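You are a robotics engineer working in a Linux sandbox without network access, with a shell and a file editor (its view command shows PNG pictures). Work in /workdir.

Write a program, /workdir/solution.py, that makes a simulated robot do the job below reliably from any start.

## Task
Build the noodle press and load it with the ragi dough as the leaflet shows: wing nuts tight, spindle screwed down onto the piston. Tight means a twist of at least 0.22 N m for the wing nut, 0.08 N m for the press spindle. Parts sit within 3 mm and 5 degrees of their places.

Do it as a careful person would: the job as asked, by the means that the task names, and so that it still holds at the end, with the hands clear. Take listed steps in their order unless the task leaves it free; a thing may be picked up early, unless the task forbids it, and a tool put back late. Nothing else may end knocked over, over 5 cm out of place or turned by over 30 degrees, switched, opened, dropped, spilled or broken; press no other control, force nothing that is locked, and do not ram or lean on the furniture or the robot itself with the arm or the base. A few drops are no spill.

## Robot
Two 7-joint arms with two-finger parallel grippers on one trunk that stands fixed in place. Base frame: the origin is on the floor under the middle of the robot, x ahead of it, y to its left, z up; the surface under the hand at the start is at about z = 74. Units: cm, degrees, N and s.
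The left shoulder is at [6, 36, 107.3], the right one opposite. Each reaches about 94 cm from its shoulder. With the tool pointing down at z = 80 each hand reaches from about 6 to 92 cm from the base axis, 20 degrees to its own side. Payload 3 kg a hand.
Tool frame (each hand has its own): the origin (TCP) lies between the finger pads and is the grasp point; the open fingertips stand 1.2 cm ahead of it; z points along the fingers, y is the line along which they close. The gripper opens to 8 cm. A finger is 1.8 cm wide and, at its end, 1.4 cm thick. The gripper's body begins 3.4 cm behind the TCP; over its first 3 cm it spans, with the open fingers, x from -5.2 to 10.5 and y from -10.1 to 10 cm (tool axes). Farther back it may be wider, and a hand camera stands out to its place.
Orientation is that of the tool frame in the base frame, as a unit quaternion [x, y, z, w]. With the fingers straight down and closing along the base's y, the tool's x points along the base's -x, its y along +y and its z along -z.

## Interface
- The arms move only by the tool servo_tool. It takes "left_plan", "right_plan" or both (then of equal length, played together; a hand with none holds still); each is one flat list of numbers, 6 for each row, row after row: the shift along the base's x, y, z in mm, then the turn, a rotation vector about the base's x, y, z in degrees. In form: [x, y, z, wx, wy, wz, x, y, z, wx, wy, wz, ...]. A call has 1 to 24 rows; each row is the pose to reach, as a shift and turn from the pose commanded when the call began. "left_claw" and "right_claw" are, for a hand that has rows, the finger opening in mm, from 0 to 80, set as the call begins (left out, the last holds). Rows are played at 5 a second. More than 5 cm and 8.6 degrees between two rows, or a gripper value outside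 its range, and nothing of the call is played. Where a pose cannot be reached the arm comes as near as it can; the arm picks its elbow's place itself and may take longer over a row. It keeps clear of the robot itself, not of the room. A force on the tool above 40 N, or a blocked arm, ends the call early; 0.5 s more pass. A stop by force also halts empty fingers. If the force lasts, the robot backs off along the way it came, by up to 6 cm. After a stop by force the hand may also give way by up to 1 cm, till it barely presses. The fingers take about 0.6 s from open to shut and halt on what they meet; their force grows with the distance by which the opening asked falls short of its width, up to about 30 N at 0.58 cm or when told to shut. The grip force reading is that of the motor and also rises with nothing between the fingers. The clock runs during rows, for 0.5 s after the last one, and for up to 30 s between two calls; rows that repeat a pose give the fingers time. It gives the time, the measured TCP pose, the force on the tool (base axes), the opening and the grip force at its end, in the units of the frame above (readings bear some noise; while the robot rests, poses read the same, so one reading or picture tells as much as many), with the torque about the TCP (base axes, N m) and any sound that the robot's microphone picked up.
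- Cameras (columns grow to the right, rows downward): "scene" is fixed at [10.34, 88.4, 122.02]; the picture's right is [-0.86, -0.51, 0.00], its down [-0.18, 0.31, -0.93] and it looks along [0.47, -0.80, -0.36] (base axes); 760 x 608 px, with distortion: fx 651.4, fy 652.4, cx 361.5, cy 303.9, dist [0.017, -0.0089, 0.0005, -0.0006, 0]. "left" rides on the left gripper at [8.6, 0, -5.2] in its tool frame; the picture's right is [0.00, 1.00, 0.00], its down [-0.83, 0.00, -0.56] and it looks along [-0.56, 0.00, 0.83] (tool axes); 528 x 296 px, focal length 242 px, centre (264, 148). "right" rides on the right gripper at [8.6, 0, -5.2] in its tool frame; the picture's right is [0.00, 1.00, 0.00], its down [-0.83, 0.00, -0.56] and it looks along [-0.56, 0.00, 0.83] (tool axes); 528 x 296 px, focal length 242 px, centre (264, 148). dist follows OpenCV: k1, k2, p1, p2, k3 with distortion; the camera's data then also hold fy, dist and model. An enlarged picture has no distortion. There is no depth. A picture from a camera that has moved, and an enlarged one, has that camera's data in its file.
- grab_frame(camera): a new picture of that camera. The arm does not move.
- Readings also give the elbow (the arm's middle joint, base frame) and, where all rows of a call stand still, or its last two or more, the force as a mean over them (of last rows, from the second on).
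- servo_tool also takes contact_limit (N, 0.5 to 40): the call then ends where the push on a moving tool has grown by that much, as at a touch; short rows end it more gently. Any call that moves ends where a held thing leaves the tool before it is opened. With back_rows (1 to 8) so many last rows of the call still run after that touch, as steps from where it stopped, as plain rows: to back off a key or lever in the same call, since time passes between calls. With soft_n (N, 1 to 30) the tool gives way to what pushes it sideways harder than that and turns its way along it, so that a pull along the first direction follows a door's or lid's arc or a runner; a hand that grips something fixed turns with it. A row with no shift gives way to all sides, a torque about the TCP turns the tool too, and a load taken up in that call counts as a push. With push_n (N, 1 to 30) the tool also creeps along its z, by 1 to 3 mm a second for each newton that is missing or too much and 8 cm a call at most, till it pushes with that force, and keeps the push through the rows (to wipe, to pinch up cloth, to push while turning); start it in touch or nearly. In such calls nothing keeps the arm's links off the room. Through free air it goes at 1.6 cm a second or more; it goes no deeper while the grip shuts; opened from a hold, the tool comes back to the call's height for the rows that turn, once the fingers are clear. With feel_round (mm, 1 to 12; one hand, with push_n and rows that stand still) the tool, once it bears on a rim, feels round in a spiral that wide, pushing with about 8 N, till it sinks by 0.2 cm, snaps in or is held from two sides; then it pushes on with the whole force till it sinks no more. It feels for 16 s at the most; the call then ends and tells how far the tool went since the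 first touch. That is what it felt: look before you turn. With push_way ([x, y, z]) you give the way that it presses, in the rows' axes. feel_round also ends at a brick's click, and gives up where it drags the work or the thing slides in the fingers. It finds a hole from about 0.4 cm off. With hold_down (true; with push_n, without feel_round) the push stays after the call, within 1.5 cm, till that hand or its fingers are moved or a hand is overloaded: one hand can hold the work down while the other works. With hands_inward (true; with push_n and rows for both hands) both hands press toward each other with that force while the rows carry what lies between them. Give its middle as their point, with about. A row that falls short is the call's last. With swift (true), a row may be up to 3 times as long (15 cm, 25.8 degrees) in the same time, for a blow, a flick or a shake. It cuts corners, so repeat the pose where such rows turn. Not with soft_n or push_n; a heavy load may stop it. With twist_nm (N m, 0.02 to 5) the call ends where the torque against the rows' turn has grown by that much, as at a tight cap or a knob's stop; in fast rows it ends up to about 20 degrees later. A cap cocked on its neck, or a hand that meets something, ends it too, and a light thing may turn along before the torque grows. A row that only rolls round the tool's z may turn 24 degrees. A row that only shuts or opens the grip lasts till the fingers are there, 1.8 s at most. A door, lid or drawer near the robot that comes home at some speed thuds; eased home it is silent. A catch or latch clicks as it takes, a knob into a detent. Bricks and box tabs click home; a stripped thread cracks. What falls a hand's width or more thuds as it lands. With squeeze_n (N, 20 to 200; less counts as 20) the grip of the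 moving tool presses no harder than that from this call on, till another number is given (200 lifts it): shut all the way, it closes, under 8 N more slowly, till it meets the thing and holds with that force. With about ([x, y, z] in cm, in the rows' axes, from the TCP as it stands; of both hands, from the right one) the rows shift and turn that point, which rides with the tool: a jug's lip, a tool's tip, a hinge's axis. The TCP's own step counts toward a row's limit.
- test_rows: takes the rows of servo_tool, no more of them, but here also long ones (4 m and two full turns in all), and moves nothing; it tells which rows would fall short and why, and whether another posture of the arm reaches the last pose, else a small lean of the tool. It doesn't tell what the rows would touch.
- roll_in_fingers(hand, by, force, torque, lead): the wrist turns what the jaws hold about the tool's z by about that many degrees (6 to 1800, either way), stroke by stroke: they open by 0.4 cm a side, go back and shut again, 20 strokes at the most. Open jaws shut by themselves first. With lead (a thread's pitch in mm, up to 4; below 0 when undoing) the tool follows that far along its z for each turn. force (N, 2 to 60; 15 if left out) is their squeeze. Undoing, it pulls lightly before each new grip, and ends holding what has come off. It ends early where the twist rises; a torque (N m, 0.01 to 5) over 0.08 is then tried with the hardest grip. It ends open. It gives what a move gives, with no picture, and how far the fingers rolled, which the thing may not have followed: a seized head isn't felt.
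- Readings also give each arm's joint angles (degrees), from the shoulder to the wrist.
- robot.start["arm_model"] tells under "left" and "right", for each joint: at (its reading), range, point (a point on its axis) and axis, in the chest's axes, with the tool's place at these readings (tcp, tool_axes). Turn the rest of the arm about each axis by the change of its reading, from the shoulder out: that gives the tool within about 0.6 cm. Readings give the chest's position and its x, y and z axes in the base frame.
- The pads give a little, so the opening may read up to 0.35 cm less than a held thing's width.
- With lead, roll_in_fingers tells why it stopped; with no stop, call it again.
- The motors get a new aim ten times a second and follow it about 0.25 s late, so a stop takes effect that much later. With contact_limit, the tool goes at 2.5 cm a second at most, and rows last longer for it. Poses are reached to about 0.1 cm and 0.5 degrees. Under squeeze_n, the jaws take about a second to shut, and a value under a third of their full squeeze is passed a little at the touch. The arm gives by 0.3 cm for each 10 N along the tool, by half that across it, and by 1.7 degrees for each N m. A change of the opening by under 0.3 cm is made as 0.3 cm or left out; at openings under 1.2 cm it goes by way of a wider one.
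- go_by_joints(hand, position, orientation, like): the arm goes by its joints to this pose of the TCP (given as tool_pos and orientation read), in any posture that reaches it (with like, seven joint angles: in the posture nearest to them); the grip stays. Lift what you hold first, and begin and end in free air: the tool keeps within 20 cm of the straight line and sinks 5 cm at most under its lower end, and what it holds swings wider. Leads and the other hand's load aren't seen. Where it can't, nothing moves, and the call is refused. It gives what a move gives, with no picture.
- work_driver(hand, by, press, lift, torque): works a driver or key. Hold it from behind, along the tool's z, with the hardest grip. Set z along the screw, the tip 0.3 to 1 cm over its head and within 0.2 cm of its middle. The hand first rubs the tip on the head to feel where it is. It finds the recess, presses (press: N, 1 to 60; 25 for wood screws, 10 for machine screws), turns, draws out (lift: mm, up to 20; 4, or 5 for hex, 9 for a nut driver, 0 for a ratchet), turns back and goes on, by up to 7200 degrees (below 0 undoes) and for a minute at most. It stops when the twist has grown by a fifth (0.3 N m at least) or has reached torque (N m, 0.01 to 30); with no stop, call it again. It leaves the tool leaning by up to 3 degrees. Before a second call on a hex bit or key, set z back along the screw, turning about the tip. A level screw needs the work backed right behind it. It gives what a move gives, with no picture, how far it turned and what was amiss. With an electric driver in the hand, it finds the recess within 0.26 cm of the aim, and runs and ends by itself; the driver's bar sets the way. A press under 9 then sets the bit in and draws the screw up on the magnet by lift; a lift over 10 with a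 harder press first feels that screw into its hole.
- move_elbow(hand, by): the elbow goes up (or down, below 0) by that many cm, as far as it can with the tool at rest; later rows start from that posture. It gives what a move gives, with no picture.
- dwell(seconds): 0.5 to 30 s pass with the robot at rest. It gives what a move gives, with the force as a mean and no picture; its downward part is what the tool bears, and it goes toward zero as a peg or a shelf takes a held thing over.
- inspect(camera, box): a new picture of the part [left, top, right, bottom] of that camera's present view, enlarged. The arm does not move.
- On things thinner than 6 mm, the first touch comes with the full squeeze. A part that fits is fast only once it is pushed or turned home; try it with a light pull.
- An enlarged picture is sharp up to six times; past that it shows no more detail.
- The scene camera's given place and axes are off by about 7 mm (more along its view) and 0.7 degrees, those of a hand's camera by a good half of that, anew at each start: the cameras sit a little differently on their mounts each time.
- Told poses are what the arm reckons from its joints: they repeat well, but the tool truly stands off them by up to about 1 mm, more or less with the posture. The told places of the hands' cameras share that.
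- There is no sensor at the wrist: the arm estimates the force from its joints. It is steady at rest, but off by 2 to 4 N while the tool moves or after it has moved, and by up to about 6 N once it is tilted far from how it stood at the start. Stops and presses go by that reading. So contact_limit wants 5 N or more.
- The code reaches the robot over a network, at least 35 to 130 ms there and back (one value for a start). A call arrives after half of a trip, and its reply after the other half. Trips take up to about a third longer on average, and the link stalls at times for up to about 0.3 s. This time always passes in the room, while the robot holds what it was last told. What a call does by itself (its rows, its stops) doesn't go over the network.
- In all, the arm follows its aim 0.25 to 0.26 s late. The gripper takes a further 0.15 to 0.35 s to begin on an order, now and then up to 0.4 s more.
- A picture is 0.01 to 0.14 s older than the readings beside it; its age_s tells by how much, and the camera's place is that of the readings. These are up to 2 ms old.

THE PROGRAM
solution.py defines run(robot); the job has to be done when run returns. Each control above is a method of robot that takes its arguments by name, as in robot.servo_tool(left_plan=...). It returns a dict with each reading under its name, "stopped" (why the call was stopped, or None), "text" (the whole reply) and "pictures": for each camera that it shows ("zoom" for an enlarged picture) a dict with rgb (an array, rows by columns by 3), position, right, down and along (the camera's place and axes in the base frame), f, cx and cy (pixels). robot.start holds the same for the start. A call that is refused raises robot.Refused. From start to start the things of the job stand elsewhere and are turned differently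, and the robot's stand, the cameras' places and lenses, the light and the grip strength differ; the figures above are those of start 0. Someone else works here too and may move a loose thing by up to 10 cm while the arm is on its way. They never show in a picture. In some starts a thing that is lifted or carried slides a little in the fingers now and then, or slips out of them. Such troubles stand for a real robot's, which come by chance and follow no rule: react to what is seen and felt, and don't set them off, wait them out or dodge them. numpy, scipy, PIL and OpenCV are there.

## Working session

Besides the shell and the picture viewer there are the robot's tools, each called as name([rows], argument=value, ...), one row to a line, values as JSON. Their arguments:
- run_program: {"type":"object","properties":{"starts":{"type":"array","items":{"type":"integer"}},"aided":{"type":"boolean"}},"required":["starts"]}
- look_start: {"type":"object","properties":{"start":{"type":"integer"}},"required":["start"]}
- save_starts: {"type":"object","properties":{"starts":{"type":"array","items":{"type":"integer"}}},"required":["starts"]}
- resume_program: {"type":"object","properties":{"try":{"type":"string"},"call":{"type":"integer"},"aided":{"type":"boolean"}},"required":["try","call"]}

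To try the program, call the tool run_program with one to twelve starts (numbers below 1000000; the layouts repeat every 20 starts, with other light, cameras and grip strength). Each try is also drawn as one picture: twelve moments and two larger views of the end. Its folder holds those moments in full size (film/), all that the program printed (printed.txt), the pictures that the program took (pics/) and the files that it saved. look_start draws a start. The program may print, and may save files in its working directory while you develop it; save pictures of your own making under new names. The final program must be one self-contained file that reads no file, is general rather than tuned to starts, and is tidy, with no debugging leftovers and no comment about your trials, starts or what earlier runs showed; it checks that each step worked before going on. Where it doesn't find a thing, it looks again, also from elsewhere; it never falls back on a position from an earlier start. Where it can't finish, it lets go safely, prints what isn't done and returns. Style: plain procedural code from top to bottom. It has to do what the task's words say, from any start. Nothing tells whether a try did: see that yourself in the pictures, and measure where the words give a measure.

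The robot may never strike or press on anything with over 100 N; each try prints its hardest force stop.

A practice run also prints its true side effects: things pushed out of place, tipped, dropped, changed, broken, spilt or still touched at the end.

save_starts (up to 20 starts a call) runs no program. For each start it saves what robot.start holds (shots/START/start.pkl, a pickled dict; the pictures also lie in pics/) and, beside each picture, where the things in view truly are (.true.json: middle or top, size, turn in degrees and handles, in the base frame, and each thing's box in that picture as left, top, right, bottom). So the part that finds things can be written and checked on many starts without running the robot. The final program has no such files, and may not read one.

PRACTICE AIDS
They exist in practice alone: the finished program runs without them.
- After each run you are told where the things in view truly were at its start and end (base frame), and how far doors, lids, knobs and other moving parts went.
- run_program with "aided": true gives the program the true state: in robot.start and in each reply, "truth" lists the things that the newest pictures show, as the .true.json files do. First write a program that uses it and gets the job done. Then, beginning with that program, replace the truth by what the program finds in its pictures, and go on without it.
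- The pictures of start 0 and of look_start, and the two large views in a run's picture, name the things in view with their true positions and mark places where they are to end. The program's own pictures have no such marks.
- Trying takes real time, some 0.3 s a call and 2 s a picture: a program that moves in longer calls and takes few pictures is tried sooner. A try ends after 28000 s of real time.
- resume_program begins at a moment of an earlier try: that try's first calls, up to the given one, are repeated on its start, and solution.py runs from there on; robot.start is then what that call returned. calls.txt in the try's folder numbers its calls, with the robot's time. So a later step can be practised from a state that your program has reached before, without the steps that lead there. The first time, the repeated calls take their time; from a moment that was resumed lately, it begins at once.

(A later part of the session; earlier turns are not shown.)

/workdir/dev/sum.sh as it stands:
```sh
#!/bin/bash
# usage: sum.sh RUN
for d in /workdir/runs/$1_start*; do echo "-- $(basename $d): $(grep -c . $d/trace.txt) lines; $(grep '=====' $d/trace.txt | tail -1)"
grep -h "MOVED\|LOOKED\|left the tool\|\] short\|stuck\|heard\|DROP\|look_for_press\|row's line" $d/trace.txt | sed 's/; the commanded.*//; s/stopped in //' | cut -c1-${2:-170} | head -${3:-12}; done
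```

run_program(starts=[0,6,10,11,14,15,16,17,18,19], aided=true)

```text
start 0: the program ran to its end; ended at 1792 s after 1208 calls; force stops 1, the hardest at 40 N; side effects: none; picture: runs/041_start0/film.png
truly, at the start (base frame, cm): press base middle [61.5, 4.6, 82.0], turned -84.0 degrees; steel noodle dish middle [54.7, 21.5, 75.2], turned -91.0 degrees; barrel cradle middle [71.0, 23.2, 75.8], turned -90.0 degrees; head plate middle [83.1, 43.0, 75.0], turned -24.0 degrees; press barrel middle [46.3, -35.6, 77.0], turned 74.0 degrees; noodle die middle [57.8, -36.4, 74.6], turned 49.0 degrees; ragi dough middle [50.9, -19.5, 75.9], turned -99.0 degrees; brass piston middle [60.9, -17.4, 75.6], turned -152.0 degrees; black press leg middle [77.7, -21.4, 76.7], turned 113.0 degrees; steel press sleeve middle [75.3, 12.4, 77.1], turned 64.0 degrees; black press leg middle [42.7, -24.5, 76.7], turned 101.0 degrees; steel press sleeve middle [47.0, -2.2, 77.1], turned 84.0 degrees; black press leg middle [78.0, -39.8, 76.7], turned 31.0 degrees; steel press sleeve middle [61.2, -25.5, 77.1], turned 66.0 degrees; wing nut middle [76.9, -28.2, 74.9], turned 93.0 degrees; wing nut middle [47.0, 3.8, 74.9], turned -50.0 degrees
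truly, at the end (base frame, cm): press base middle [61.5, 4.5, 82.0], turned -85.0 degrees; steel noodle dish middle [61.5, 4.5, 77.0], turned -142.0 degrees; barrel cradle middle [60.8, 2.9, 81.7], turned 155.0 degrees; head plate middle [63.1, 4.7, 89.3], turned -84.0 degrees; press barrel middle [61.6, 4.4, 83.9], turned 142.0 degrees; brass piston middle [61.6, 4.5, 86.1], turned -162.0 degrees; black press leg middle [58.6, -1.7, 78.5], turned 135.0 degrees; steel press sleeve middle [57.6, 10.1, 85.2], turned 37.0 degrees; black press leg middle [57.6, 10.1, 78.5], turned 133.0 degrees; steel press sleeve middle [58.7, -1.6, 85.2], turned 84.0 degrees; black press leg middle [68.3, 5.2, 78.5], turned 66.0 degrees; steel press sleeve middle [68.3, 5.2, 85.2], turned 90.0 degrees; wing nut middle [68.3, 5.2, 90.1], turned 165.0 degrees; wing nut middle [58.7, -1.7, 90.1], turned -42.0 degrees; wing nut middle [57.5, 10.1, 90.1], turned -36.0 degrees; press spindle middle [61.4, 4.6, 92.1], turned 45.0 degrees
The press is built and loaded.

start 6: the program ran to its end; ended at 1659 s after 1124 calls; force stops 0; side effects: none; picture: runs/041_start6/film.png
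truly, at the start (base frame, cm): press base middle [46.5, 19.6, 82.0], turned -90.0 degrees; steel noodle dish middle [35.2, 35.7, 75.2], turned -86.0 degrees; barrel cradle middle [52.3, 43.6, 75.8], turned -82.0 degrees; head plate middle [49.9, 64.7, 75.0], turned 69.0 degrees; press barrel middle [46.3, 1.1, 77.0], turned 98.0 degrees; noodle die middle [57.8, -2.9, 74.6], turned -134.0 degrees; ragi dough middle [32.5, 3.0, 75.9], turned -96.0 degrees; brass piston middle [73.7, -1.4, 75.6], turned 6.0 degrees; black press leg middle [47.5, -8.4, 76.7], turned 54.0 degrees; steel press sleeve middle [51.6, 32.9, 77.1], turned 8.0 degrees; black press leg middle [64.2, 9.2, 76.7], turned 175.0 degrees; steel press sleeve middle [30.9, -14.9, 77.1], turned 100.0 degrees; black press leg middle [29.4, -7.8, 76.7], turned -158.0 degrees; steel press sleeve middle [63.5, 4.3, 77.1], turned -37.0 degrees; wing nut middle [50.9, -21.8, 74.9], turned 174.0 degrees; wing nut middle [39.9, -9.3, 74.9], turned -133.0 degrees
truly, at the end (base frame, cm): press base middle [46.5, 19.7, 82.0], turned -90.0 degrees; steel noodle dish middle [46.5, 19.7, 77.0], turned -129.0 degrees; barrel cradle middle [48.2, 19.8, 81.7], turned -90.0 degrees; head plate middle [45.6, 21.3, 89.3], turned 30.0 degrees; press barrel middle [46.5, 19.8, 83.9], turned 115.0 degrees; brass piston middle [46.6, 19.7, 86.1], turned -27.0 degrees; black press leg middle [43.1, 25.6, 78.5], turned 84.0 degrees; steel press sleeve middle [43.1, 13.9, 85.2], turned 70.0 degrees; black press leg middle [43.1, 13.8, 78.5], turned 145.0 degrees; steel press sleeve middle [43.1, 25.6, 85.2], turned 137.0 degrees; steel press sleeve middle [53.3, 19.7, 85.2], turned -20.0 degrees; wing nut middle [53.3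, 19.7, 90.2], turned -7.0 degrees; wing nut middle [62.5, 27.0, 74.7], turned 67.0 degrees; wing nut middle [43.1, 25.6, 90.2], turned 179.0 degrees; press spindle middle [32.7, 48.4, 79.0], turned -33.0 degrees; spindle block middle [32.7, 48.4, 76.0], turned -68.0 degrees
Not done: wing nut, spindle

start 10: the program ran to its end; ended at 1209 s after 857 calls; force stops 0; side effects: press nut0 on the floor; picture: runs/041_start10/film.png
truly, at the start (base frame, cm): press base middle [61.1, 4.9, 82.0], turned -90.0 degrees; steel noodle dish middle [42.3, 16.1, 75.2], turned 77.0 degrees; barrel cradle middle [65.2, 24.0, 75.8], turned -98.0 degrees; head plate middle [65.6, 43.1, 75.0], turned -21.0 degrees; press barrel middle [64.7, -21.0, 77.0], turned 64.0 degrees; noodle die middle [47.4, -5.0, 74.6], turned 99.0 degrees; ragi dough middle [44.0, -20.4, 75.9], turned -93.0 degrees; brass piston middle [53.2, -16.7, 75.6], turned -126.0 degrees; black press leg middle [70.1, -12.7, 76.7], turned 179.0 degrees; steel press sleeve middle [73.4, 6.5, 77.1], turned 31.0 degrees; black press leg middle [55.7, -10.6, 76.7], turned 175.0 degrees; steel press sleeve middle [64.4, -13.9, 77.1], turned 137.0 degrees; black press leg middle [45.7, 2.2, 76.7], turned -86.0 degrees; steel press sleeve middle [51.8, -28.4, 77.1], turned 138.0 degrees; wing nut middle [78.9, -26.8, 74.9], turned -58.0 degrees; wing nut middle [58.1, -33.8, 74.9], turned 60.0 degrees
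truly, at the end (base frame, cm): press base middle [61.1, 4.9, 82.0], turned -90.0 degrees; steel noodle dish middle [61.1, 4.9, 77.0], turned 105.0 degrees; barrel cradle middle [62.9, 4.9, 81.7], turned -90.0 degrees; head plate middle [62.8, 4.9, 89.3], turned -90.0 degrees; press barrel middle [61.2, 5.0, 83.9], turned 79.0 degrees; brass piston middle [61.2, 5.1, 86.1], turned -111.0 degrees; black press leg middle [57.7, 10.7, 78.5], turned -153.0 degrees; steel press sleeve middle [57.7, -1.0, 85.2], turned 23.0 degrees; black press leg middle [57.8, -1.0, 78.5], turned 175.0 degrees; steel press sleeve middle [57.7, 10.8, 85.2], turned 160.0 degrees; black press leg middle [67.9, 4.9, 78.5], turned -72.0 degrees; steel press sleeve middle [67.9, 4.8, 85.2], turned 157.0 degrees; wing nut middle [25.8, 45.5, 1.1], turned -121.0 degrees; wing nut middle [67.9, 4.9, 90.2], turned -7.0 degrees; wing nut middle [38.5, 2.3, 74.9], turned -99.0 degrees; press spindle middle [48.5, 32.8, 79.0], turned -50.0 degrees
Not done: wing nut, wing nut, spindle

start 11: the program ran to its end; ended at 1105 s after 781 calls; force stops 0; side effects: none; picture: runs/041_start11/film.png
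truly, at the start (base frame, cm): press base middle [63.0, 25.0, 82.0], turned -90.0 degrees; steel noodle dish middle [44.9, 20.7, 75.2], turned 39.0 degrees; barrel cradle middle [72.2, 43.9, 75.8], turned -99.0 degrees; head plate middle [74.3, 61.3, 75.0], turned 4.0 degrees; press barrel middle [62.9, -18.5, 77.0], turned -113.0 degrees; noodle die middle [60.0, -6.4, 74.6], turned 125.0 degrees; ragi dough middle [49.1, 4.3, 75.9], turned -96.0 degrees; brass piston middle [52.1, -4.8, 75.6], turned -78.0 degrees; black press leg middle [76.2, 21.2, 76.7], turned 104.0 degrees; steel press sleeve middle [47.2, -11.3, 77.1], turned -72.0 degrees; black press leg middle [64.8, 11.5, 76.7], turned -20.0 degrees; steel press sleeve middle [84.0, 1.1, 77.1], turned 145.0 degrees; black press leg middle [78.0, 14.8, 76.7], turned -84.0 degrees; steel press sleeve middle [73.5, -5.0, 77.1], turned -53.0 degrees; wing nut middle [81.3, 26.6, 74.9], turned -137.0 degrees; wing nut middle [70.2, 6.3, 74.9], turned -129.0 degrees
truly, at the end (base frame, cm): press base middle [63.0, 25.0, 82.0], turned -90.0 degrees; steel noodle dish middle [63.1, 25.0, 77.0], turned -15.0 degrees; barrel cradle middle [64.7, 25.0, 81.7], turned -90.0 degrees; head plate middle [62.1, 26.5, 89.3], turned 30.0 degrees; press barrel middle [62.9, 24.9, 83.9], turned -25.0 degrees; brass piston middle [63.0, 24.9, 86.1], turned -19.0 degrees; black press leg middle [59.6, 19.2, 78.5], turned 84.0 degrees; steel press sleeve middle [69.8, 25.0, 85.2], turned -37.0 degrees; black press leg middle [69.7, 25.1, 78.5], turned -11.0 degrees; steel press sleeve middle [59.6, 30.9, 85.2], turned 157.0 degrees; black press leg middle [59.6, 31.0, 78.5], turned -58.0 degrees; steel press sleeve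 middle [59.6, 19.2, 85.2], turned -39.0 degrees; wing nut middle [81.3, 26.6, 74.9], turned -137.0 degrees; wing nut middle [69.8, 25.0, 90.2], turned 8.0 degrees; wing nut middle [59.6, 30.9, 90.2], turned 8.0 degrees; press spindle middle [48.7, 54.3, 79.0], turned -54.0 degrees
Not done: wing nut, spindle

start 14: the program ran to its end; ended at 1306 s after 907 calls; force stops 0; side effects: none; picture: runs/041_start14/film.png
truly, at the start (base frame, cm): press base middle [59.3, 1.4, 82.0], turned -90.0 degrees; steel noodle dish middle [47.5, 19.8, 75.2], turned 10.0 degrees; barrel cradle middle [64.4, 23.4, 75.8], turned -59.0 degrees; head plate middle [64.3, 44.1, 75.0], turned -109.0 degrees; press barrel middle [70.3, -29.7, 77.0], turned -66.0 degrees; noodle die middle [49.8, -34.1, 74.6], turned 171.0 degrees; ragi dough middle [45.1, -15.3, 75.9], turned -95.0 degrees; brass piston middle [44.6, -6.1, 75.6], turned -113.0 degrees; black press leg middle [38.4, 12.7, 76.7], turned -126.0 degrees; steel press sleeve middle [64.7, -15.9, 77.1], turned -107.0 degrees; black press leg middle [48.1, -27.8, 76.7], turned -91.0 degrees; steel press sleeve middle [55.8, -16.6, 77.1], turned -15.0 degrees; black press leg middle [47.3, -23.0, 76.7], turned -134.0 degrees; steel press sleeve middle [54.1, -25.6, 77.1], turned 48.0 degrees; wing nut middle [36.3, -3.8, 74.9], turned 96.0 degrees; wing nut middle [71.5, 4.2, 74.9], turned -110.0 degrees
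truly, at the end (base frame, cm): press base middle [59.3, 1.4, 82.0], turned -90.0 degrees; steel noodle dish middle [59.3, 1.4, 77.0], turned 20.0 degrees; barrel cradle middle [61.0, 1.4, 81.7], turned -90.0 degrees; head plate middle [58.5, -0.1, 89.3], turned 150.0 degrees; press barrel middle [59.3, 1.5, 83.9], turned -3.0 degrees; brass piston middle [59.2, 1.6, 86.1], turned -96.0 degrees; black press leg middle [55.8, -4.4, 78.5], turned -150.0 degrees; steel press sleeve middle [56.0, 7.3, 85.2], turned -78.0 degrees; black press leg middle [66.1, 1.3, 78.5], turned -134.0 degrees; steel press sleeve middle [55.8, -4.5, 85.2], turned -20.0 degrees; black press leg middle [55.9, 7.3, 78.5], turned -113.0 degrees; wing nut middle [66.1, 1.3, 90.2], turned -42.0 degrees; wing nut middle [56.0, 7.3, 90.2], turned -2.0 degrees; wing nut middle [39.1, 11.0, 75.1], turned -130.0 degrees; press spindle middle [48.9, 34.9, 79.0], turned -77.0 degrees
Not done: wing nut, spindle

start 15: the program ran to its end; ended at 1524 s after 1049 calls; force stops 0; side effects: none; picture: runs/041_start15/film.png
truly, at the start (base frame, cm): press base middle [53.4, 19.5, 82.0], turned -92.0 degrees; steel noodle dish middle [41.0, 42.6, 75.2], turned 94.0 degrees; barrel cradle middle [59.8, 38.4, 75.8], turned -86.0 degrees; head plate middle [66.7, 60.4, 75.0], turned -61.0 degrees; press barrel middle [59.7, -24.1, 77.0], turned 142.0 degrees; noodle die middle [34.6, 11.3, 74.6], turned -55.0 degrees; ragi dough middle [35.9, -0.7, 75.9], turned -82.0 degrees; brass piston middle [47.8, -6.5, 75.6], turned -1.0 degrees; black press leg middle [43.7, -14.0, 76.7], turned -171.0 degrees; steel press sleeve middle [46.7, -0.8, 77.1], turned 15.0 degrees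; black press leg middle [61.7, -16.1, 76.7], turned 62.0 degrees; steel press sleeve middle [60.5, -5.0, 77.1], turned -103.0 degrees; black press leg middle [57.7, 3.0, 76.7], turned 93.0 degrees; steel press sleeve middle [40.7, 19.5, 77.1], turned -129.0 degrees; wing nut middle [37.2, -16.4, 74.9], turned 62.0 degrees; wing nut middle [35.3, 20.9, 74.9], turned -177.0 degrees
truly, at the end (base frame, cm): press base middle [53.4, 19.4, 82.0], turned -92.0 degrees; steel noodle dish middle [53.3, 19.5, 77.0], turned 34.0 degrees; barrel cradle middle [55.1, 19.4, 81.7], turned -91.0 degrees; head plate middle [55.1, 19.4, 89.3], turned -92.0 degrees; press barrel middle [53.4, 19.4, 83.9], turned -177.0 degrees; brass piston middle [53.5, 19.5, 86.1], turned 20.0 degrees; black press leg middle [60.2, 19.3, 78.5], turned -140.0 degrees; steel press sleeve middle [50.1, 25.5, 85.2], turned 54.0 degrees; black press leg middle [50.1, 25.4, 78.5], turned 107.0 degrees; steel press sleeve middle [60.2, 19.3, 85.2], turned -86.0 degrees; black press leg middle [49.8, 13.6, 78.5], turned 88.0 degrees; steel press sleeve middle [49.8, 13.6, 85.2], turned -135.0 degrees; wing nut middle [60.2, 19.3, 90.2], turned -179.0 degrees; wing nut middle [49.8, 13.7, 90.1], turned -26.0 degrees; wing nut middle [50.1, 25.4, 90.1], turned 179.0 degrees; press spindle middle [53.4, 19.4, 92.1], turned 41.0 degrees
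The press is built and loaded.

start 16: the program ran to its end; ended at 1702 s after 1153 calls; force stops 0; side effects: none; picture: runs/041_start16/film.png
truly, at the start (base frame, cm): press base middle [52.6, 18.3, 82.0], turned -90.0 degrees; steel noodle dish middle [38.0, 34.1, 75.2], turned -89.0 degrees; barrel cradle middle [60.5, 36.9, 75.8], turned -97.0 degrees; head plate middle [74.8, 58.7, 75.0], turned 114.0 degrees; press barrel middle [71.4, -10.4, 77.0], turned 169.0 degrees; noodle die middle [47.7, -18.0, 74.6], turned -87.0 degrees; ragi dough middle [39.5, -1.5, 75.9], turned -98.0 degrees; brass piston middle [50.3, 0.6, 75.6], turned 85.0 degrees; black press leg middle [40.3, 21.5, 76.7], turned -86.0 degrees; steel press sleeve middle [59.4, 4.4, 77.1], turned -17.0 degrees; black press leg middle [37.1, -19.5, 76.7], turned -44.0 degrees; steel press sleeve middle [40.9, 12.4, 77.1], turned 104.0 degrees; black press leg middle [35.9, 19.8, 76.7], turned -87.0 degrees; steel press sleeve middle [47.6, -10.0, 77.1], turned -134.0 degrees; wing nut middle [62.1, -22.7, 74.9], turned 98.0 degrees; wing nut middle [31.8, 6.9, 74.9], turned 91.0 degrees
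truly, at the end (base frame, cm): press base middle [52.6, 18.3, 82.0], turned -91.0 degrees; steel noodle dish middle [52.5, 18.4, 77.0], turned -106.0 degrees; barrel cradle middle [54.3, 18.3, 81.7], turned -91.0 degrees; head plate middle [51.7, 19.8, 89.3], turned 29.0 degrees; press barrel middle [52.6, 18.3, 83.9], turned -146.0 degrees; brass piston middle [52.7, 18.4, 86.1], turned 88.0 degrees; black press leg middle [49.2, 12.4, 78.5], turned -99.0 degrees; steel press sleeve middle [49.2, 24.3, 85.2], turned 12.0 degrees; black press leg middle [59.4, 18.2, 78.5], turned -1.0 degrees; steel press sleeve middle [49.2, 12.5, 85.2], turned 90.0 degrees; black press leg middle [49.2, 24.2, 78.5], turned -96.0 degrees; steel press sleeve middle [59.4, 18.3, 85.2], turned -100.0 degrees; wing nut middle [59.4, 18.2, 90.1], turned -8.0 degrees; wing nut middle [49.1, 12.4, 90.1], turned -32.0 degrees; wing nut middle [49.2, 24.2, 90.2], turned 3.0 degrees; press spindle middle [52.5, 18.3, 92.1], turned -125.0 degrees
The press is built and loaded.

start 17: the program ran to its end; ended at 1608 s after 1038 calls; force stops 0; side effects: none; picture: runs/041_start17/film.png
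truly, at the start (base frame, cm): press base middle [59.9, 14.4, 82.0], turned -87.0 degrees; steel noodle dish middle [41.0, 28.4, 75.2], turned -60.0 degrees; barrel cradle middle [65.5, 34.7, 75.8], turned -69.0 degrees; head plate middle [72.1, 63.5, 75.0], turned 75.0 degrees; press barrel middle [75.5, -18.4, 77.0], turned -122.0 degrees; noodle die middle [60.0, -26.1, 74.6], turned 55.0 degrees; ragi dough middle [41.0, 0.7, 75.9], turned -106.0 degrees; brass piston middle [48.8, -14.6, 75.6], turned -42.0 degrees; black press leg middle [36.0, -10.2, 76.7], turned -91.0 degrees; steel press sleeve middle [52.2, 0.0, 77.1], turned -119.0 degrees; black press leg middle [36.5, 16.4, 76.7], turned -169.0 degrees; steel press sleeve middle [47.0, 9.6, 77.1], turned 129.0 degrees; black press leg middle [54.0, -7.0, 76.7], turned -85.0 degrees; steel press sleeve middle [71.7, 1.5, 77.1], turned 27.0 degrees; wing nut middle [64.2, 0.6, 74.9], turned 159.0 degrees; wing nut middle [61.1, -8.8, 74.9], turned 132.0 degrees
truly, at the end (base frame, cm): press base middle [59.9, 14.3, 82.0], turned -87.0 degrees; steel noodle dish middle [59.8, 14.3, 77.0], turned -71.0 degrees; barrel cradle middle [61.6, 14.4, 81.7], turned -87.0 degrees; head plate middle [58.9, 15.8, 89.3], turned 33.0 degrees; press barrel middle [60.0, 14.4, 83.9], turned -76.0 degrees; brass piston middle [60.1, 14.4, 86.1], turned -27.0 degrees; black press leg middle [66.6, 14.7, 78.5], turned -49.0 degrees; steel press sleeve middle [66.6, 14.7, 85.2], turned -50.0 degrees; black press leg middle [56.8, 8.3, 78.5], turned -171.0 degrees; steel press sleeve middle [56.8, 8.3, 85.2], turned 128.0 degrees; black press leg middle [56.2, 20.1, 78.5], turned -52.0 degrees; steel press sleeve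 middle [56.2, 20.1, 85.2], turned 48.0 degrees; wing nut middle [56.8, 8.3, 90.1], turned 143.0 degrees; wing nut middle [66.7, 14.7, 90.2], turned -178.0 degrees; wing nut middle [56.2, 20.1, 90.1], turned -5.0 degrees; press spindle middle [59.8, 14.4, 92.1], turned 53.0 degrees
The press is built and loaded.

start 18: the program ran to its end; ended at 1902 s after 1276 calls; force stops 0; side effects: press nut0 on the floor; picture: runs/041_start18/film.png
truly, at the start (base frame, cm): press base middle [48.7, 8.5, 82.0], turned -90.0 degrees; steel noodle dish middle [43.1, 30.1, 75.2], turned -84.0 degrees; barrel cradle middle [59.3, 29.5, 75.8], turned -93.0 degrees; head plate middle [76.8, 50.6, 75.0], turned -27.0 degrees; press barrel middle [56.5, -20.6, 77.0], turned 14.0 degrees; noodle die middle [62.6, -0.9, 74.6], turned 79.0 degrees; ragi dough middle [44.3, -6.7, 75.9], turned -83.0 degrees; brass piston middle [48.3, -17.1, 75.6], turned -180.0 degrees; black press leg middle [36.4, 5.5, 76.7], turned 124.0 degrees; steel press sleeve middle [66.5, 16.9, 77.1], turned 32.0 degrees; black press leg middle [35.8, -6.0, 76.7], turned -2.0 degrees; steel press sleeve middle [67.7, -11.1, 77.1], turned -168.0 degrees; black press leg middle [31.0, -3.0, 76.7], turned -23.0 degrees; steel press sleeve middle [56.0, -3.6, 77.1], turned -8.0 degrees; wing nut middle [35.3, 17.5, 74.9], turned 3.0 degrees; wing nut middle [78.6, -16.7, 74.9], turned -127.0 degrees
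truly, at the end (base frame, cm): press base middle [48.7, 8.5, 82.0], turned -90.0 degrees; steel noodle dish middle [48.7, 8.5, 77.0], turned -174.0 degrees; barrel cradle middle [50.4, 8.5, 81.7], turned -90.0 degrees; head plate middle [50.3, 8.5, 89.3], turned -90.0 degrees; press barrel middle [48.7, 8.5, 83.9], turned 61.0 degrees; brass piston middle [48.6, 8.4, 86.1], turned -152.0 degrees; black press leg middle [45.3, 2.6, 78.5], turned 147.0 degrees; steel press sleeve middle [45.3, 14.4, 85.2], turned 18.0 degrees; black press leg middle [45.3, 14.4, 78.5], turned 14.0 degrees; steel press sleeve middle [55.5, 8.5, 85.2], turned -136.0 degrees; black press leg middle [55.5, 8.5, 78.5], turned 4.0 degrees; steel press sleeve middle [45.3, 2.7, 85.2], turned -53.0 degrees; wing nut middle [77.4, 65.4, 0.9], turned 32.0 degrees; wing nut middle [45.3, 14.4, 90.1], turned -25.0 degrees; wing nut middle [55.5, 8.5, 90.2], turned 154.0 degrees; press spindle middle [39.4, 43.0, 79.0], turned -42.0 degrees
Not done: wing nut, spindle

start 19: the program ran to its end; ended at 1984 s after 1387 calls; force stops 0; side effects: none; picture: runs/041_start19/film.png
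truly, at the start (base frame, cm): press base middle [53.0, 10.0, 82.0], turned -90.0 degrees; steel noodle dish middle [36.5, 33.5, 75.2], turned 5.0 degrees; barrel cradle middle [61.7, 30.4, 75.8], turned -69.0 degrees; head plate middle [70.8, 51.3, 75.0], turned -18.0 degrees; press barrel middle [67.5, -32.2, 77.0], turned -100.0 degrees; noodle die middle [45.8, -32.1, 74.6], turned 93.0 degrees; ragi dough middle [40.1, -11.6, 75.9], turned -96.0 degrees; brass piston middle [47.1, 25.8, 75.6], turned 53.0 degrees; black press leg middle [40.7, 7.2, 76.7], turned -129.0 degrees; steel press sleeve middle [60.3, -31.7, 77.1], turned 120.0 degrees; black press leg middle [31.5, -20.2, 76.7], turned -116.0 degrees; steel press sleeve middle [69.2, 5.8, 77.1], turned -149.0 degrees; black press leg middle [31.7, 7.3, 76.7], turned -50.0 degrees; steel press sleeve middle [52.6, -3.3, 77.1], turned 107.0 degrees; wing nut middle [53.1, -8.7, 74.9], turned 132.0 degrees; wing nut middle [38.5, 0.4, 74.9], turned -37.0 degrees
truly, at the end (base frame, cm): press base middle [53.0, 10.0, 82.0], turned -90.0 degrees; steel noodle dish middle [53.0, 10.1, 77.0], turned -30.0 degrees; barrel cradle middle [54.7, 10.1, 81.7], turned -90.0 degrees; head plate middle [54.7, 10.0, 89.3], turned -90.0 degrees; press barrel middle [52.9, 10.1, 83.9], turned -41.0 degrees; brass piston middle [52.9, 10.1, 86.1], turned 39.0 degrees; black press leg middle [49.5, 4.2, 78.5], turned 134.0 degrees; steel press sleeve middle [59.8, 10.0, 85.2], turned 144.0 degrees; black press leg middle [59.8, 10.1, 78.5], turned -80.0 degrees; steel press sleeve middle [49.7, 16.0, 85.2], turned 177.0 degrees; black press leg middle [49.6, 16.0, 78.5], turned -27.0 degrees; steel press sleeve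 middle [49.5, 4.2, 85.2], turned 91.0 degrees; wing nut middle [49.5, 4.2, 90.1], turned 142.0 degrees; wing nut middle [49.6, 16.0, 90.2], turned -6.0 degrees; wing nut middle [59.8, 10.0, 90.1], turned 162.0 degrees; press spindle middle [53.0, 10.0, 92.1], turned -135.0 degrees
The press is built and loaded.
```

```bash
cd /workdir; dev/sum.sh 041 190 14
```

```text
-- 041_start0: 1026 lines; [1206 1788] ===== 17 end
[319 459] STOP row 3 (right hand): the held thing left the tool
[405 554] stuck -1.14 p [68.4   5.38 94.32] rv [ 0.23 -0.23 36.22] F [0.1, -1.8, 7.3] Tz -0.03 gap 1.78 30.7
[576 778] LOOKED head plate True near [61.48  4.46 88.33] est [83.23 42.72 74.92] 0 [([83.1, 42.8, 75.0], 0)]
[810 1139] look_for_press  -0.02   0.22  -0.10 rv [ 0.    0.01 -0.22] 0.42
[824 1158] LOOKED wing nut True near [ 66.01 -15.97  74.  ] est [ 65.94 -15.95  75.  ] 0 [([68.3, 5.2, 90.2], 0), ([47.0, 3.8, 74.9], 90)]
[961 1387] short  -0.15  -0.02  -0.33 rv [-0.66 -0.12 -0.12] [62.3, 37.8, -19.3, 132.6, -17.5, -11.8, 23.8]
[973 1404] LOOKED wing nut True near [47.8   4.46 74.99] est [46.97  3.84 74.85] 90 [([68.3, 5.2, 90.2], 0), ([47.0, 3.8, 74.9], 90)]
-- 041_start10: 281 lines; [616 874] ===== 14 wing nut
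[181 269] stuck -1.15 p [57.82 10.73 93.78] rv [-0.12 -0.47 45.13] F [-0.3, -2.4, 8.7] Tz 0.02 gap 2.28 26.0
[208 305] stuck -1.16 p [58.05 -0.94 93.81] rv [ 0.58 -0.93 30.38] F [0.4, -1.4, 10.0] Tz 0.11 gap 2.22 25.1
[309 438] STOP row 3 (left hand): the held thing left the tool
[384 523] stuck -1.16 p [68.    4.88 94.39] rv [-0.12 -0.12 29.66] F [-2.2, -0.1, 7.5] Tz 0.06 gap 1.78 25.8
[412 562] stuck -1.10 p [57.86 10.81 94.39] rv [-0.35 -0.12 44.77] F [-1.2, -2.2, 8.1] Tz -0.14 gap 1.76 25.6
[634 902] STOP row 8 (right hand): the held thing left the tool
[634 902]    > servo_tool heard: thud
[635 903]    > servo_tool heard: thud
[855 1191] LOOKED wing nut False near [45.21 11.51 74.89] est [44.31 10.9  74.87] 89 [([25.8, 45.5, 1.1], 0), ([67.9, 4.9, 90.2], 0)]
-- 041_start11: 305 lines; [779 1099] ===== 15 wing nut
[166 238] stuck -1.16 p [59.53 30.94 93.75] rv [ 0.23 -1.03 -0.46] F [-2.1, 0.1, 7.7] Tz 0.2 gap 2.28 23.6
[324 437] STOP row 1 (left hand): the held thing left the tool
[390 514] stuck -1.14 p [70.02 25.06 94.28] rv [ -0.57  -0.8  -15.06] F [-2.4, -0.2, 8.3] Tz 0.18 gap 1.77 24.3
-- 041_start14: 345 lines; [829 1184] ===== 15 wing nut
[308 431] STOP row 2 (left hand): the held thing left the tool
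[321 444] STOP row 1 (left hand): the held thing left the tool
[438 581] stuck -1.08 p [55.77 -4.67 94.34] rv [ 0.    0.35 29.43] F [-2.9, -1.0, 9.3] Tz 0.03 gap 1.76 24.4
[532 728] STOP row 3 (right hand): the held thing left the tool
[546 746] LOOKED wing nut True near [39.09  4.69 74.  ] est [39.14  4.7  75.  ] 2 [([39.2, 4.8, 75.1], 0), ([71.5, 4.2, 74.9], 90)]
[863 1234] STOP row 3 (right hand): the held thing left the tool
[879 1254] LOOKED wing nut True near [35.84 -0.77 74.  ] est [36.59 -2.15 74.86] 90 [([66.1, 1.3, 90.2], 0), ([56.0, 7.3, 90.2], 0)]
-- 041_start15: 383 lines; [1047 1520] ===== 17 end
[181 266] stuck -1.16 p [50.2  25.35 93.72] rv [ -0.23  -0.69 -16.79] F [-0.6, 1.2, 12.7] Tz 0.29 gap 2.26 44.0
[245 352] MOVED press barrel [ 54.7 -25.   77. ] 0 was [array([ 59.7, -24.1,  77. ])]
[246 353] MOVED press barrel [ 52.5 -25.3  77. ] 0 was [array([ 59.7, -24.1,  77. ]), array([ 54.7, -25. ,  77. ])]
[259 368] LOOKED barrel True near [ 59.68 -24.25  74.04] est [ 52.43 -25.4   77.07] 0 [([52.5, -25.3, 77.0], 0)]
[324 446] STOP row 3 (left hand): the held thing left the tool
[363 485] STOP row 4 (left hand): the held thing left the tool
[378 504] LOOKED piston True near [51.2  -4.95 73.91] est [48.41 -6.48 75.58] 0 [([48.5, -6.4, 75.6], 0)]
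[450 591] stuck -0.20 p [49.88 25.05 95.42] rv [  3.22   0.12 -16.68] F [-1.3, -0.9, 2.9] Tz 0.17 gap 1.73 44.3
[455 604] stuck -6.18 p [50.04 25.41 89.44] rv [  1.95   0.11 -16.44] F [1.7, 0.9, -0.9] Tz 0.29 gap 1.69 44.4
[508 676] stuck -1.10 p [53.5  19.32 91.6 ] rv [  0.12   0.   -19.81] F [-0.5, 0.7, 0.9] Tz 0.26 gap 3.21 42.9
-- 041_start16: 439 lines; [1151 1698] ===== 17 end
[178 262] stuck -1.23 p [49.3  24.18 93.76] rv [  1.15  -1.15 -15.51] F [-0.7, 1.5, 9.1] Tz -0.01 gap 2.21 30.3
[315 436] STOP row 3 (left hand): the held thing left the tool
[393 532] stuck -1.06 p [59.42 18.2  94.31] rv [ -0.11   0.   -15.29] F [0.2, -0.2, 10.8] Tz 0.05 gap 1.77 29.7
[422 574] stuck -1.18 p [49.21 24.17 94.19] rv [  0.23  -0.46 -15.63] F [2.3, -0.7, -0.6] Tz 0.05 gap 1.73 30.2
[664 937] STOP row 6 (left hand): the held thing left the tool
[689 974] LOOKED wing nut True near [35.95 19.22 74.  ] est [34.13 19.95 74.87] 90 [([59.4, 18.2, 90.2], 0), ([34.1, 19.9, 74.9], 90)]
[914 1322] STOP row 3 (right hand): the held thing left the tool
[928 1340] LOOKED wing nut True near [ 52.55 -11.45  74.  ] est [ 52.6  -11.51  75.03] 3 [([59.4, 18.2, 90.1], 0), ([52.6, -11.6, 75.1], 0)]
[932 1350] MOVED wing nut [ 57.5 -10.9  75.1] 2 was [array([ 62.1, -22.7,  74.9]), array([31.8,  6.9, 74.9]), array([ 62. , -22.8,  77.8])]
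[933 1350] MOVED wing nut [ 59.1 -10.8  75.1] 1 was [array([ 62.1, -22.7,  74.9]), array([31.8,  6.9, 74.9]), array([ 62. , -22.8,  77.8])]
[945 1366] LOOKED wing nut True near [ 52.65 -11.51  73.94] est [ 59.83 -10.62  75.08] 3 [([59.4, 18.2, 90.1], 0), ([59.9, -10.6, 75.1], 0)]
-- 041_start17: 399 lines; [1036 1604] ===== 17 end
[179 279] stuck -0.04 p [56.05 19.9  94.91] rv [ -0.57  -0.11 -12.17] F [-1.3, -0.3, 1.3] Tz -0.04 gap 2.17 34.6
[183 290] stuck -1.15 p [56.14 19.93 93.8 ] rv [ -0.23  -0.34 -12.05] F [-2.2, 0.1, 9.5] Tz -0.03 gap 2.17 34.1
[315 474] STOP row 3 (left hand): the held thing left the tool
[388 558] stuck -1.13 p [66.76 14.78 94.33] rv [ -0.23  -0.69 -12.06] F [-3.6, -0.3, 9.6] Tz 0.03 gap 1.72 34.1
[416 601] stuck -1.07 p [56.24 20.02 94.39] rv [ -0.11  -0.8  -12.29] F [-2.0, -0.9, 1.3] Tz 0.0 gap 1.76 34.2
-- 041_start18: 376 lines; [820 1248] ===== 15 wing nut
[204 301] stuck -1.23 p [45.42  2.53 93.84] rv [ 1.29  0.59 44.56] F [-2.2, -0.9, 6.7] Tz 0.16 gap 2.21 44.4
[383 531] stuck -0.01 p [55.53  8.16 95.46] rv [ 0.35  0.   44.31] F [-0.1, -0.1, 0.9] Tz 0.06 gap 1.68 43.7
[416 582] stuck -1.10 p [45.23 14.42 94.32] rv [ -0.35  -1.16 -30.16] F [-0.9, 1.1, 2.7] Tz 0.07 gap 1.75 43.5
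[446 626] stuck -1.13 p [45.23  2.5  94.25] rv [ 0.12 -0.71 44.77] F [-2.3, -2.6, 9.3] Tz 0.16 gap 1.75 44.2
[477 672] stuck -1.18 p [48.74  8.43 90.96] rv [  0.12  -0.71 -46.16] F [0.4, 0.6, 6.3] Tz -0.05 gap 3.34 43.9
[534 771] LOOKED wing nut True near [60.34 -8.71 74.  ] est [60.57 -9.03 74.95] 0 [([35.3, 17.5, 74.9], 90), ([78.6, -16.7, 74.9], 90)]
[834 1267] STOP row 15 (left hand): the held thing left the tool
[835 1268]    > servo_tool heard: thud, thud
[1055 1567] LOOKED wing nut True near [37.72 25.29 74.8 ] est [53.56 17.75 86.94] 72 [([77.4, 65.4, 0.9], 90), ([45.3, 14.4, 90.1], 0)]
[1274 1883] LOOKED wing nut False near [54.05 18.67 86.61] est [53.56 17.75 86.94] 72 [([77.4, 65.4, 0.9], 90), ([45.3, 14.4, 90.1], 0)]
-- 041_start19: 488 lines; [1385 1978] ===== 17 end
[113 182] MOVED steel noodle dish [36.  28.5 75.2] 0 was [array([36.5, 33.5, 75.2])]
[132 208] LOOKED dish True near [36.33 33.56 73.93] est [35.8  28.04 75.16] 0 [([35.9, 28.0, 75.2], 0)]
[182 273] stuck -1.15 p [59.72 10.09 93.89] rv [ -0.7    0.7  -29.66] F [-2.0, 0.6, 8.3] Tz -0.12 gap 2.26 26.9
[230 337] STOP row 4 (right hand): the held thing left the tool
[245 356] LOOKED leg True near [40.16  6.41 73.94] est [42.46  3.78 75.04] 90 [([42.4, 3.9, 75.1], 90), ([59.8, 10.1, 78.5], 0), ([49.6, 15.9, 78.5], 0)]
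[291 418] look_for_press   0.11  -0.10  -0.07 rv [ 0.04 -0.04 -0.06] 0.66
[303 435] LOOKED leg True near [33.02 14.   74.  ] est [32.99 13.9  76.71] 0 [([32.9, 14.0, 76.7], 180), ([59.8, 10.1, 78.5], 0), ([49.6, 15.9, 78.5], 0)]
[431 590] STOP row 3 (right hand): the held thing left the tool
[496 665] STOP row 3 (right hand): the held thing left the tool
[510 683] LOOKED sleeve True near [ 60.37 -31.88  73.97] est [ 60.12 -32.35  77.06] 0 [([60.2, -32.2, 77.1], 0), ([69.2, 5.8, 77.1], 0), ([52.6, -3.3, 77.1], 0)]
[579 776] STOP row 6 (right hand): the held thing left the tool
[579 776]    > servo_tool heard: thud
[594 795] LOOKED sleeve True near [48.28 -3.03 74.03] est [50.62 -3.57 77.07] 0 [([59.8, 9.9, 85.2], 0), ([49.7, 15.9, 85.2], 0), ([50.6, -3.4, 77.1], 0)]
[831 1139] STOP row 6 (left hand): the held thing left the tool
-- 041_start6: 454 lines; [1111 1653] ===== 15 wing nut
[190 294] stuck -1.15 p [43.33 25.3  93.74] rv [  0.11   0.   -15.51] F [-1.1, 0.3, -0.5] Tz 0.03 gap 2.25 44.9
[212 326] STOP row 4 (left hand): the held thing left the tool
[227 346] LOOKED leg True near [62.77  9.26 73.98] est [61.77 12.58 75.09] 90 [([43.1, 25.4, 78.5], 0), ([61.7, 12.6, 75.1], 90), ([53.3, 19.6, 78.5], 0)]
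[379 565] stuck -1.20 p [43.05 13.71 93.73] rv [  0.7   -0.46 -30.38] F [-1.0, -1.8, -1.5] Tz 0.13 gap 2.17 44.8
[475 689] STOP row 3 (right hand): the held thing left the tool
[544 776] STOP row 16 (left hand): the held thing left the tool
[544 776]    > servo_tool heard: thud
[559 795] LOOKED sleeve True near [51.14  5.28 73.99] est [47.6   2.28 77.2 ] 0 [([51.6, 32.9, 77.1], 0), ([47.6, 2.3, 77.1], 0), ([63.5, 4.3, 77.1], 0)]
[630 888] stuck -1.10 p [43.23 13.54 94.47] rv [  1.28  -0.81 -30.16] F [-2.1, -0.6, -1.6] Tz 0.09 gap 1.73 45.1
[849 1224] STOP row 6 (left hand): the held thing left the tool
[849 1224]    > servo_tool heard: thud
[866 1246] LOOKED wing nut True near [55.99 30.3  74.  ] est [62.5  26.94 74.75] 58 [([53.3, 19.7, 90.2], 0), ([62.5, 27.0, 74.7], 122)]
[922 1342] STOP row 20 (left hand): the held thing left the tool
[922 1342]    > servo_tool heard: thud
```

```bash
cd /workdir && echo S10; awk -F'[][ ]' '$2>=616 && $2<=660' runs/041_start10/trace.txt | cut -c1-220; sed -n 617,640p runs/041_start10/calls.txt | cut -c1-260; echo S18;  awk -F'[][ ]' '$2>=820 && $2<=850' runs/041_start18/trace.txt | cut -c1-220
```

```text
S10
[616 874] seated wing nut  -0.05  -0.04   0.10 rv [-0.06  0.55 -0.62] 0.82
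[616 874] saved s13 at call 616
[616 874] ===== 14 wing nut
[616 874] relay wing nut right cost -0.42 lean 10 tool 23>57 width 4.1 [42.93 17.3  75.93]
[625 887] sight wing nut   0.05   0.07   0.20 rv [ 0.23 -0.13  1.1 ] 0.91
[627 890] sight wing nut  -0.02   0.08   0.15 rv [ 0.46  1.94 -1.42] 0.91
[629 894] gripped p [ 78.59 -27.28  75.63] rv [  7.5  -22.96  33.74] F [-1.0, 1.2, 0.6] Tz 0.0 gap 4.06 26.1
[630 894] held wing nut   0.00  -0.13  -0.04 rv [ 0.9   1.74 -0.54] 0.80 gap 4.06 TRUE err [ 0.    0.16 -0.  ] in tool [-0.21  0.08  0.89] tilt 90/89.0
[632 895] held wing nut   0.00  -0.04  -0.02 rv [-1.57 -1.23 -0.37] 0.83 gap 4.06 TRUE err [0.05 0.13 0.06] in tool [-0.19  0.03  0.93] tilt 90/89.8
[634 902] STOP stopped in row 8 (right hand): the held thing left the tool; the commanded pose is now the measured 
[634 902]    > servo_tool heard: thud
[635 903]    > servo_tool heard: thud
[649 923] spot find wing nut [36.98  1.7  74.88] lean 90 0.24
[649 923] spot find wing nut [38.51  3.86 75.09] lean 0 0.24
[649 923] spot find wing nut [32.18  0.91 75.1 ] lean 0 0.14
[649 923] spot find_leaning wing nut [55.67  5.59 81.94] lean 78 0.24
[649 923] spot find_leaning wing nut [54.    7.11 92.08] lean 60 0.23
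[649 923] spot find_leaning wing nut [57.79 13.63 87.76] lean 86 0.23
617 876.5 s servo_tool
618 879.4 s go_by_joints
619 880.4 s servo_tool
620 883.4 s go_by_joints
621 883.4 s test_rows
622 883.5 s test_rows
623 886.0 s servo_tool
624 887.0 s servo_tool
625 887.0 s inspect
626 889.6 s servo_tool
627 889.7 s inspect
628 891.7 s servo_tool
629 893.7 s servo_tool
630 893.8 s inspect
631 895.0 s servo_tool
632 895.0 s inspect
633 900.1 s servo_tool
634 902.0 s servo_tool
635 903.2 s servo_tool
636 904.7 s servo_tool
637 905.9 s servo_tool
638 910.1 s servo_tool
639 911.0 s servo_tool
640 911.0 s inspect
S18
[820 1248] seated wing nut   0.09   0.01   0.00 rv [0.11 0.04 2.3 ] 0.70
[820 1248] saved s14 at call 820
[820 1248] ===== 15 wing nut
[820 1248] relay wing nut left cost 1.45 lean 90 tool 23>23 width 4.1 [37.16 26.04 75.7 ]
[825 1254] sight wing nut   0.05   0.12   0.06 rv [0.55 0.95 5.41] 0.91
[827 1257] sight wing nut   0.02   0.10  -0.13 rv [-0.35 -0.01  0.31] 0.89
[828 1259] STOP stopped in row 6 (left hand): the force on the tool changed by as much as was asked; the commanded p
[829 1260] STOP stopped in row 2 (left hand): the force on the tool changed by as much as was asked; the commanded p
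[830 1262] gripped p [35.33 16.96 75.91] rv [-12.46 -22.37 -85.81] F [-1.9, 0.8, -0.2] Tz 0.05 gap 4.01 43.8
[831 1262] held wing nut   0.01   0.05  -0.05 rv [ 0.26 -0.41  0.08] 0.92 gap 4.01 TRUE err [ 0.15 -0.06 -0.11] in tool [0.88 0.01 0.73] tilt 90/89.8
[833 1263] held wing nut   0.01  -0.02  -0.05 rv [-0.11 -0.24 -0.12] 0.84 gap 4.01 TRUE err [ 0.11 -0.05 -0.01] in tool [ 0.85 -0.    0.79] tilt 90/89.5
[834 1267] STOP stopped in row 15 (left hand): the held thing left the tool; the commanded pose is now the measured 
[835 1268]    > servo_tool heard: thud, thud
```

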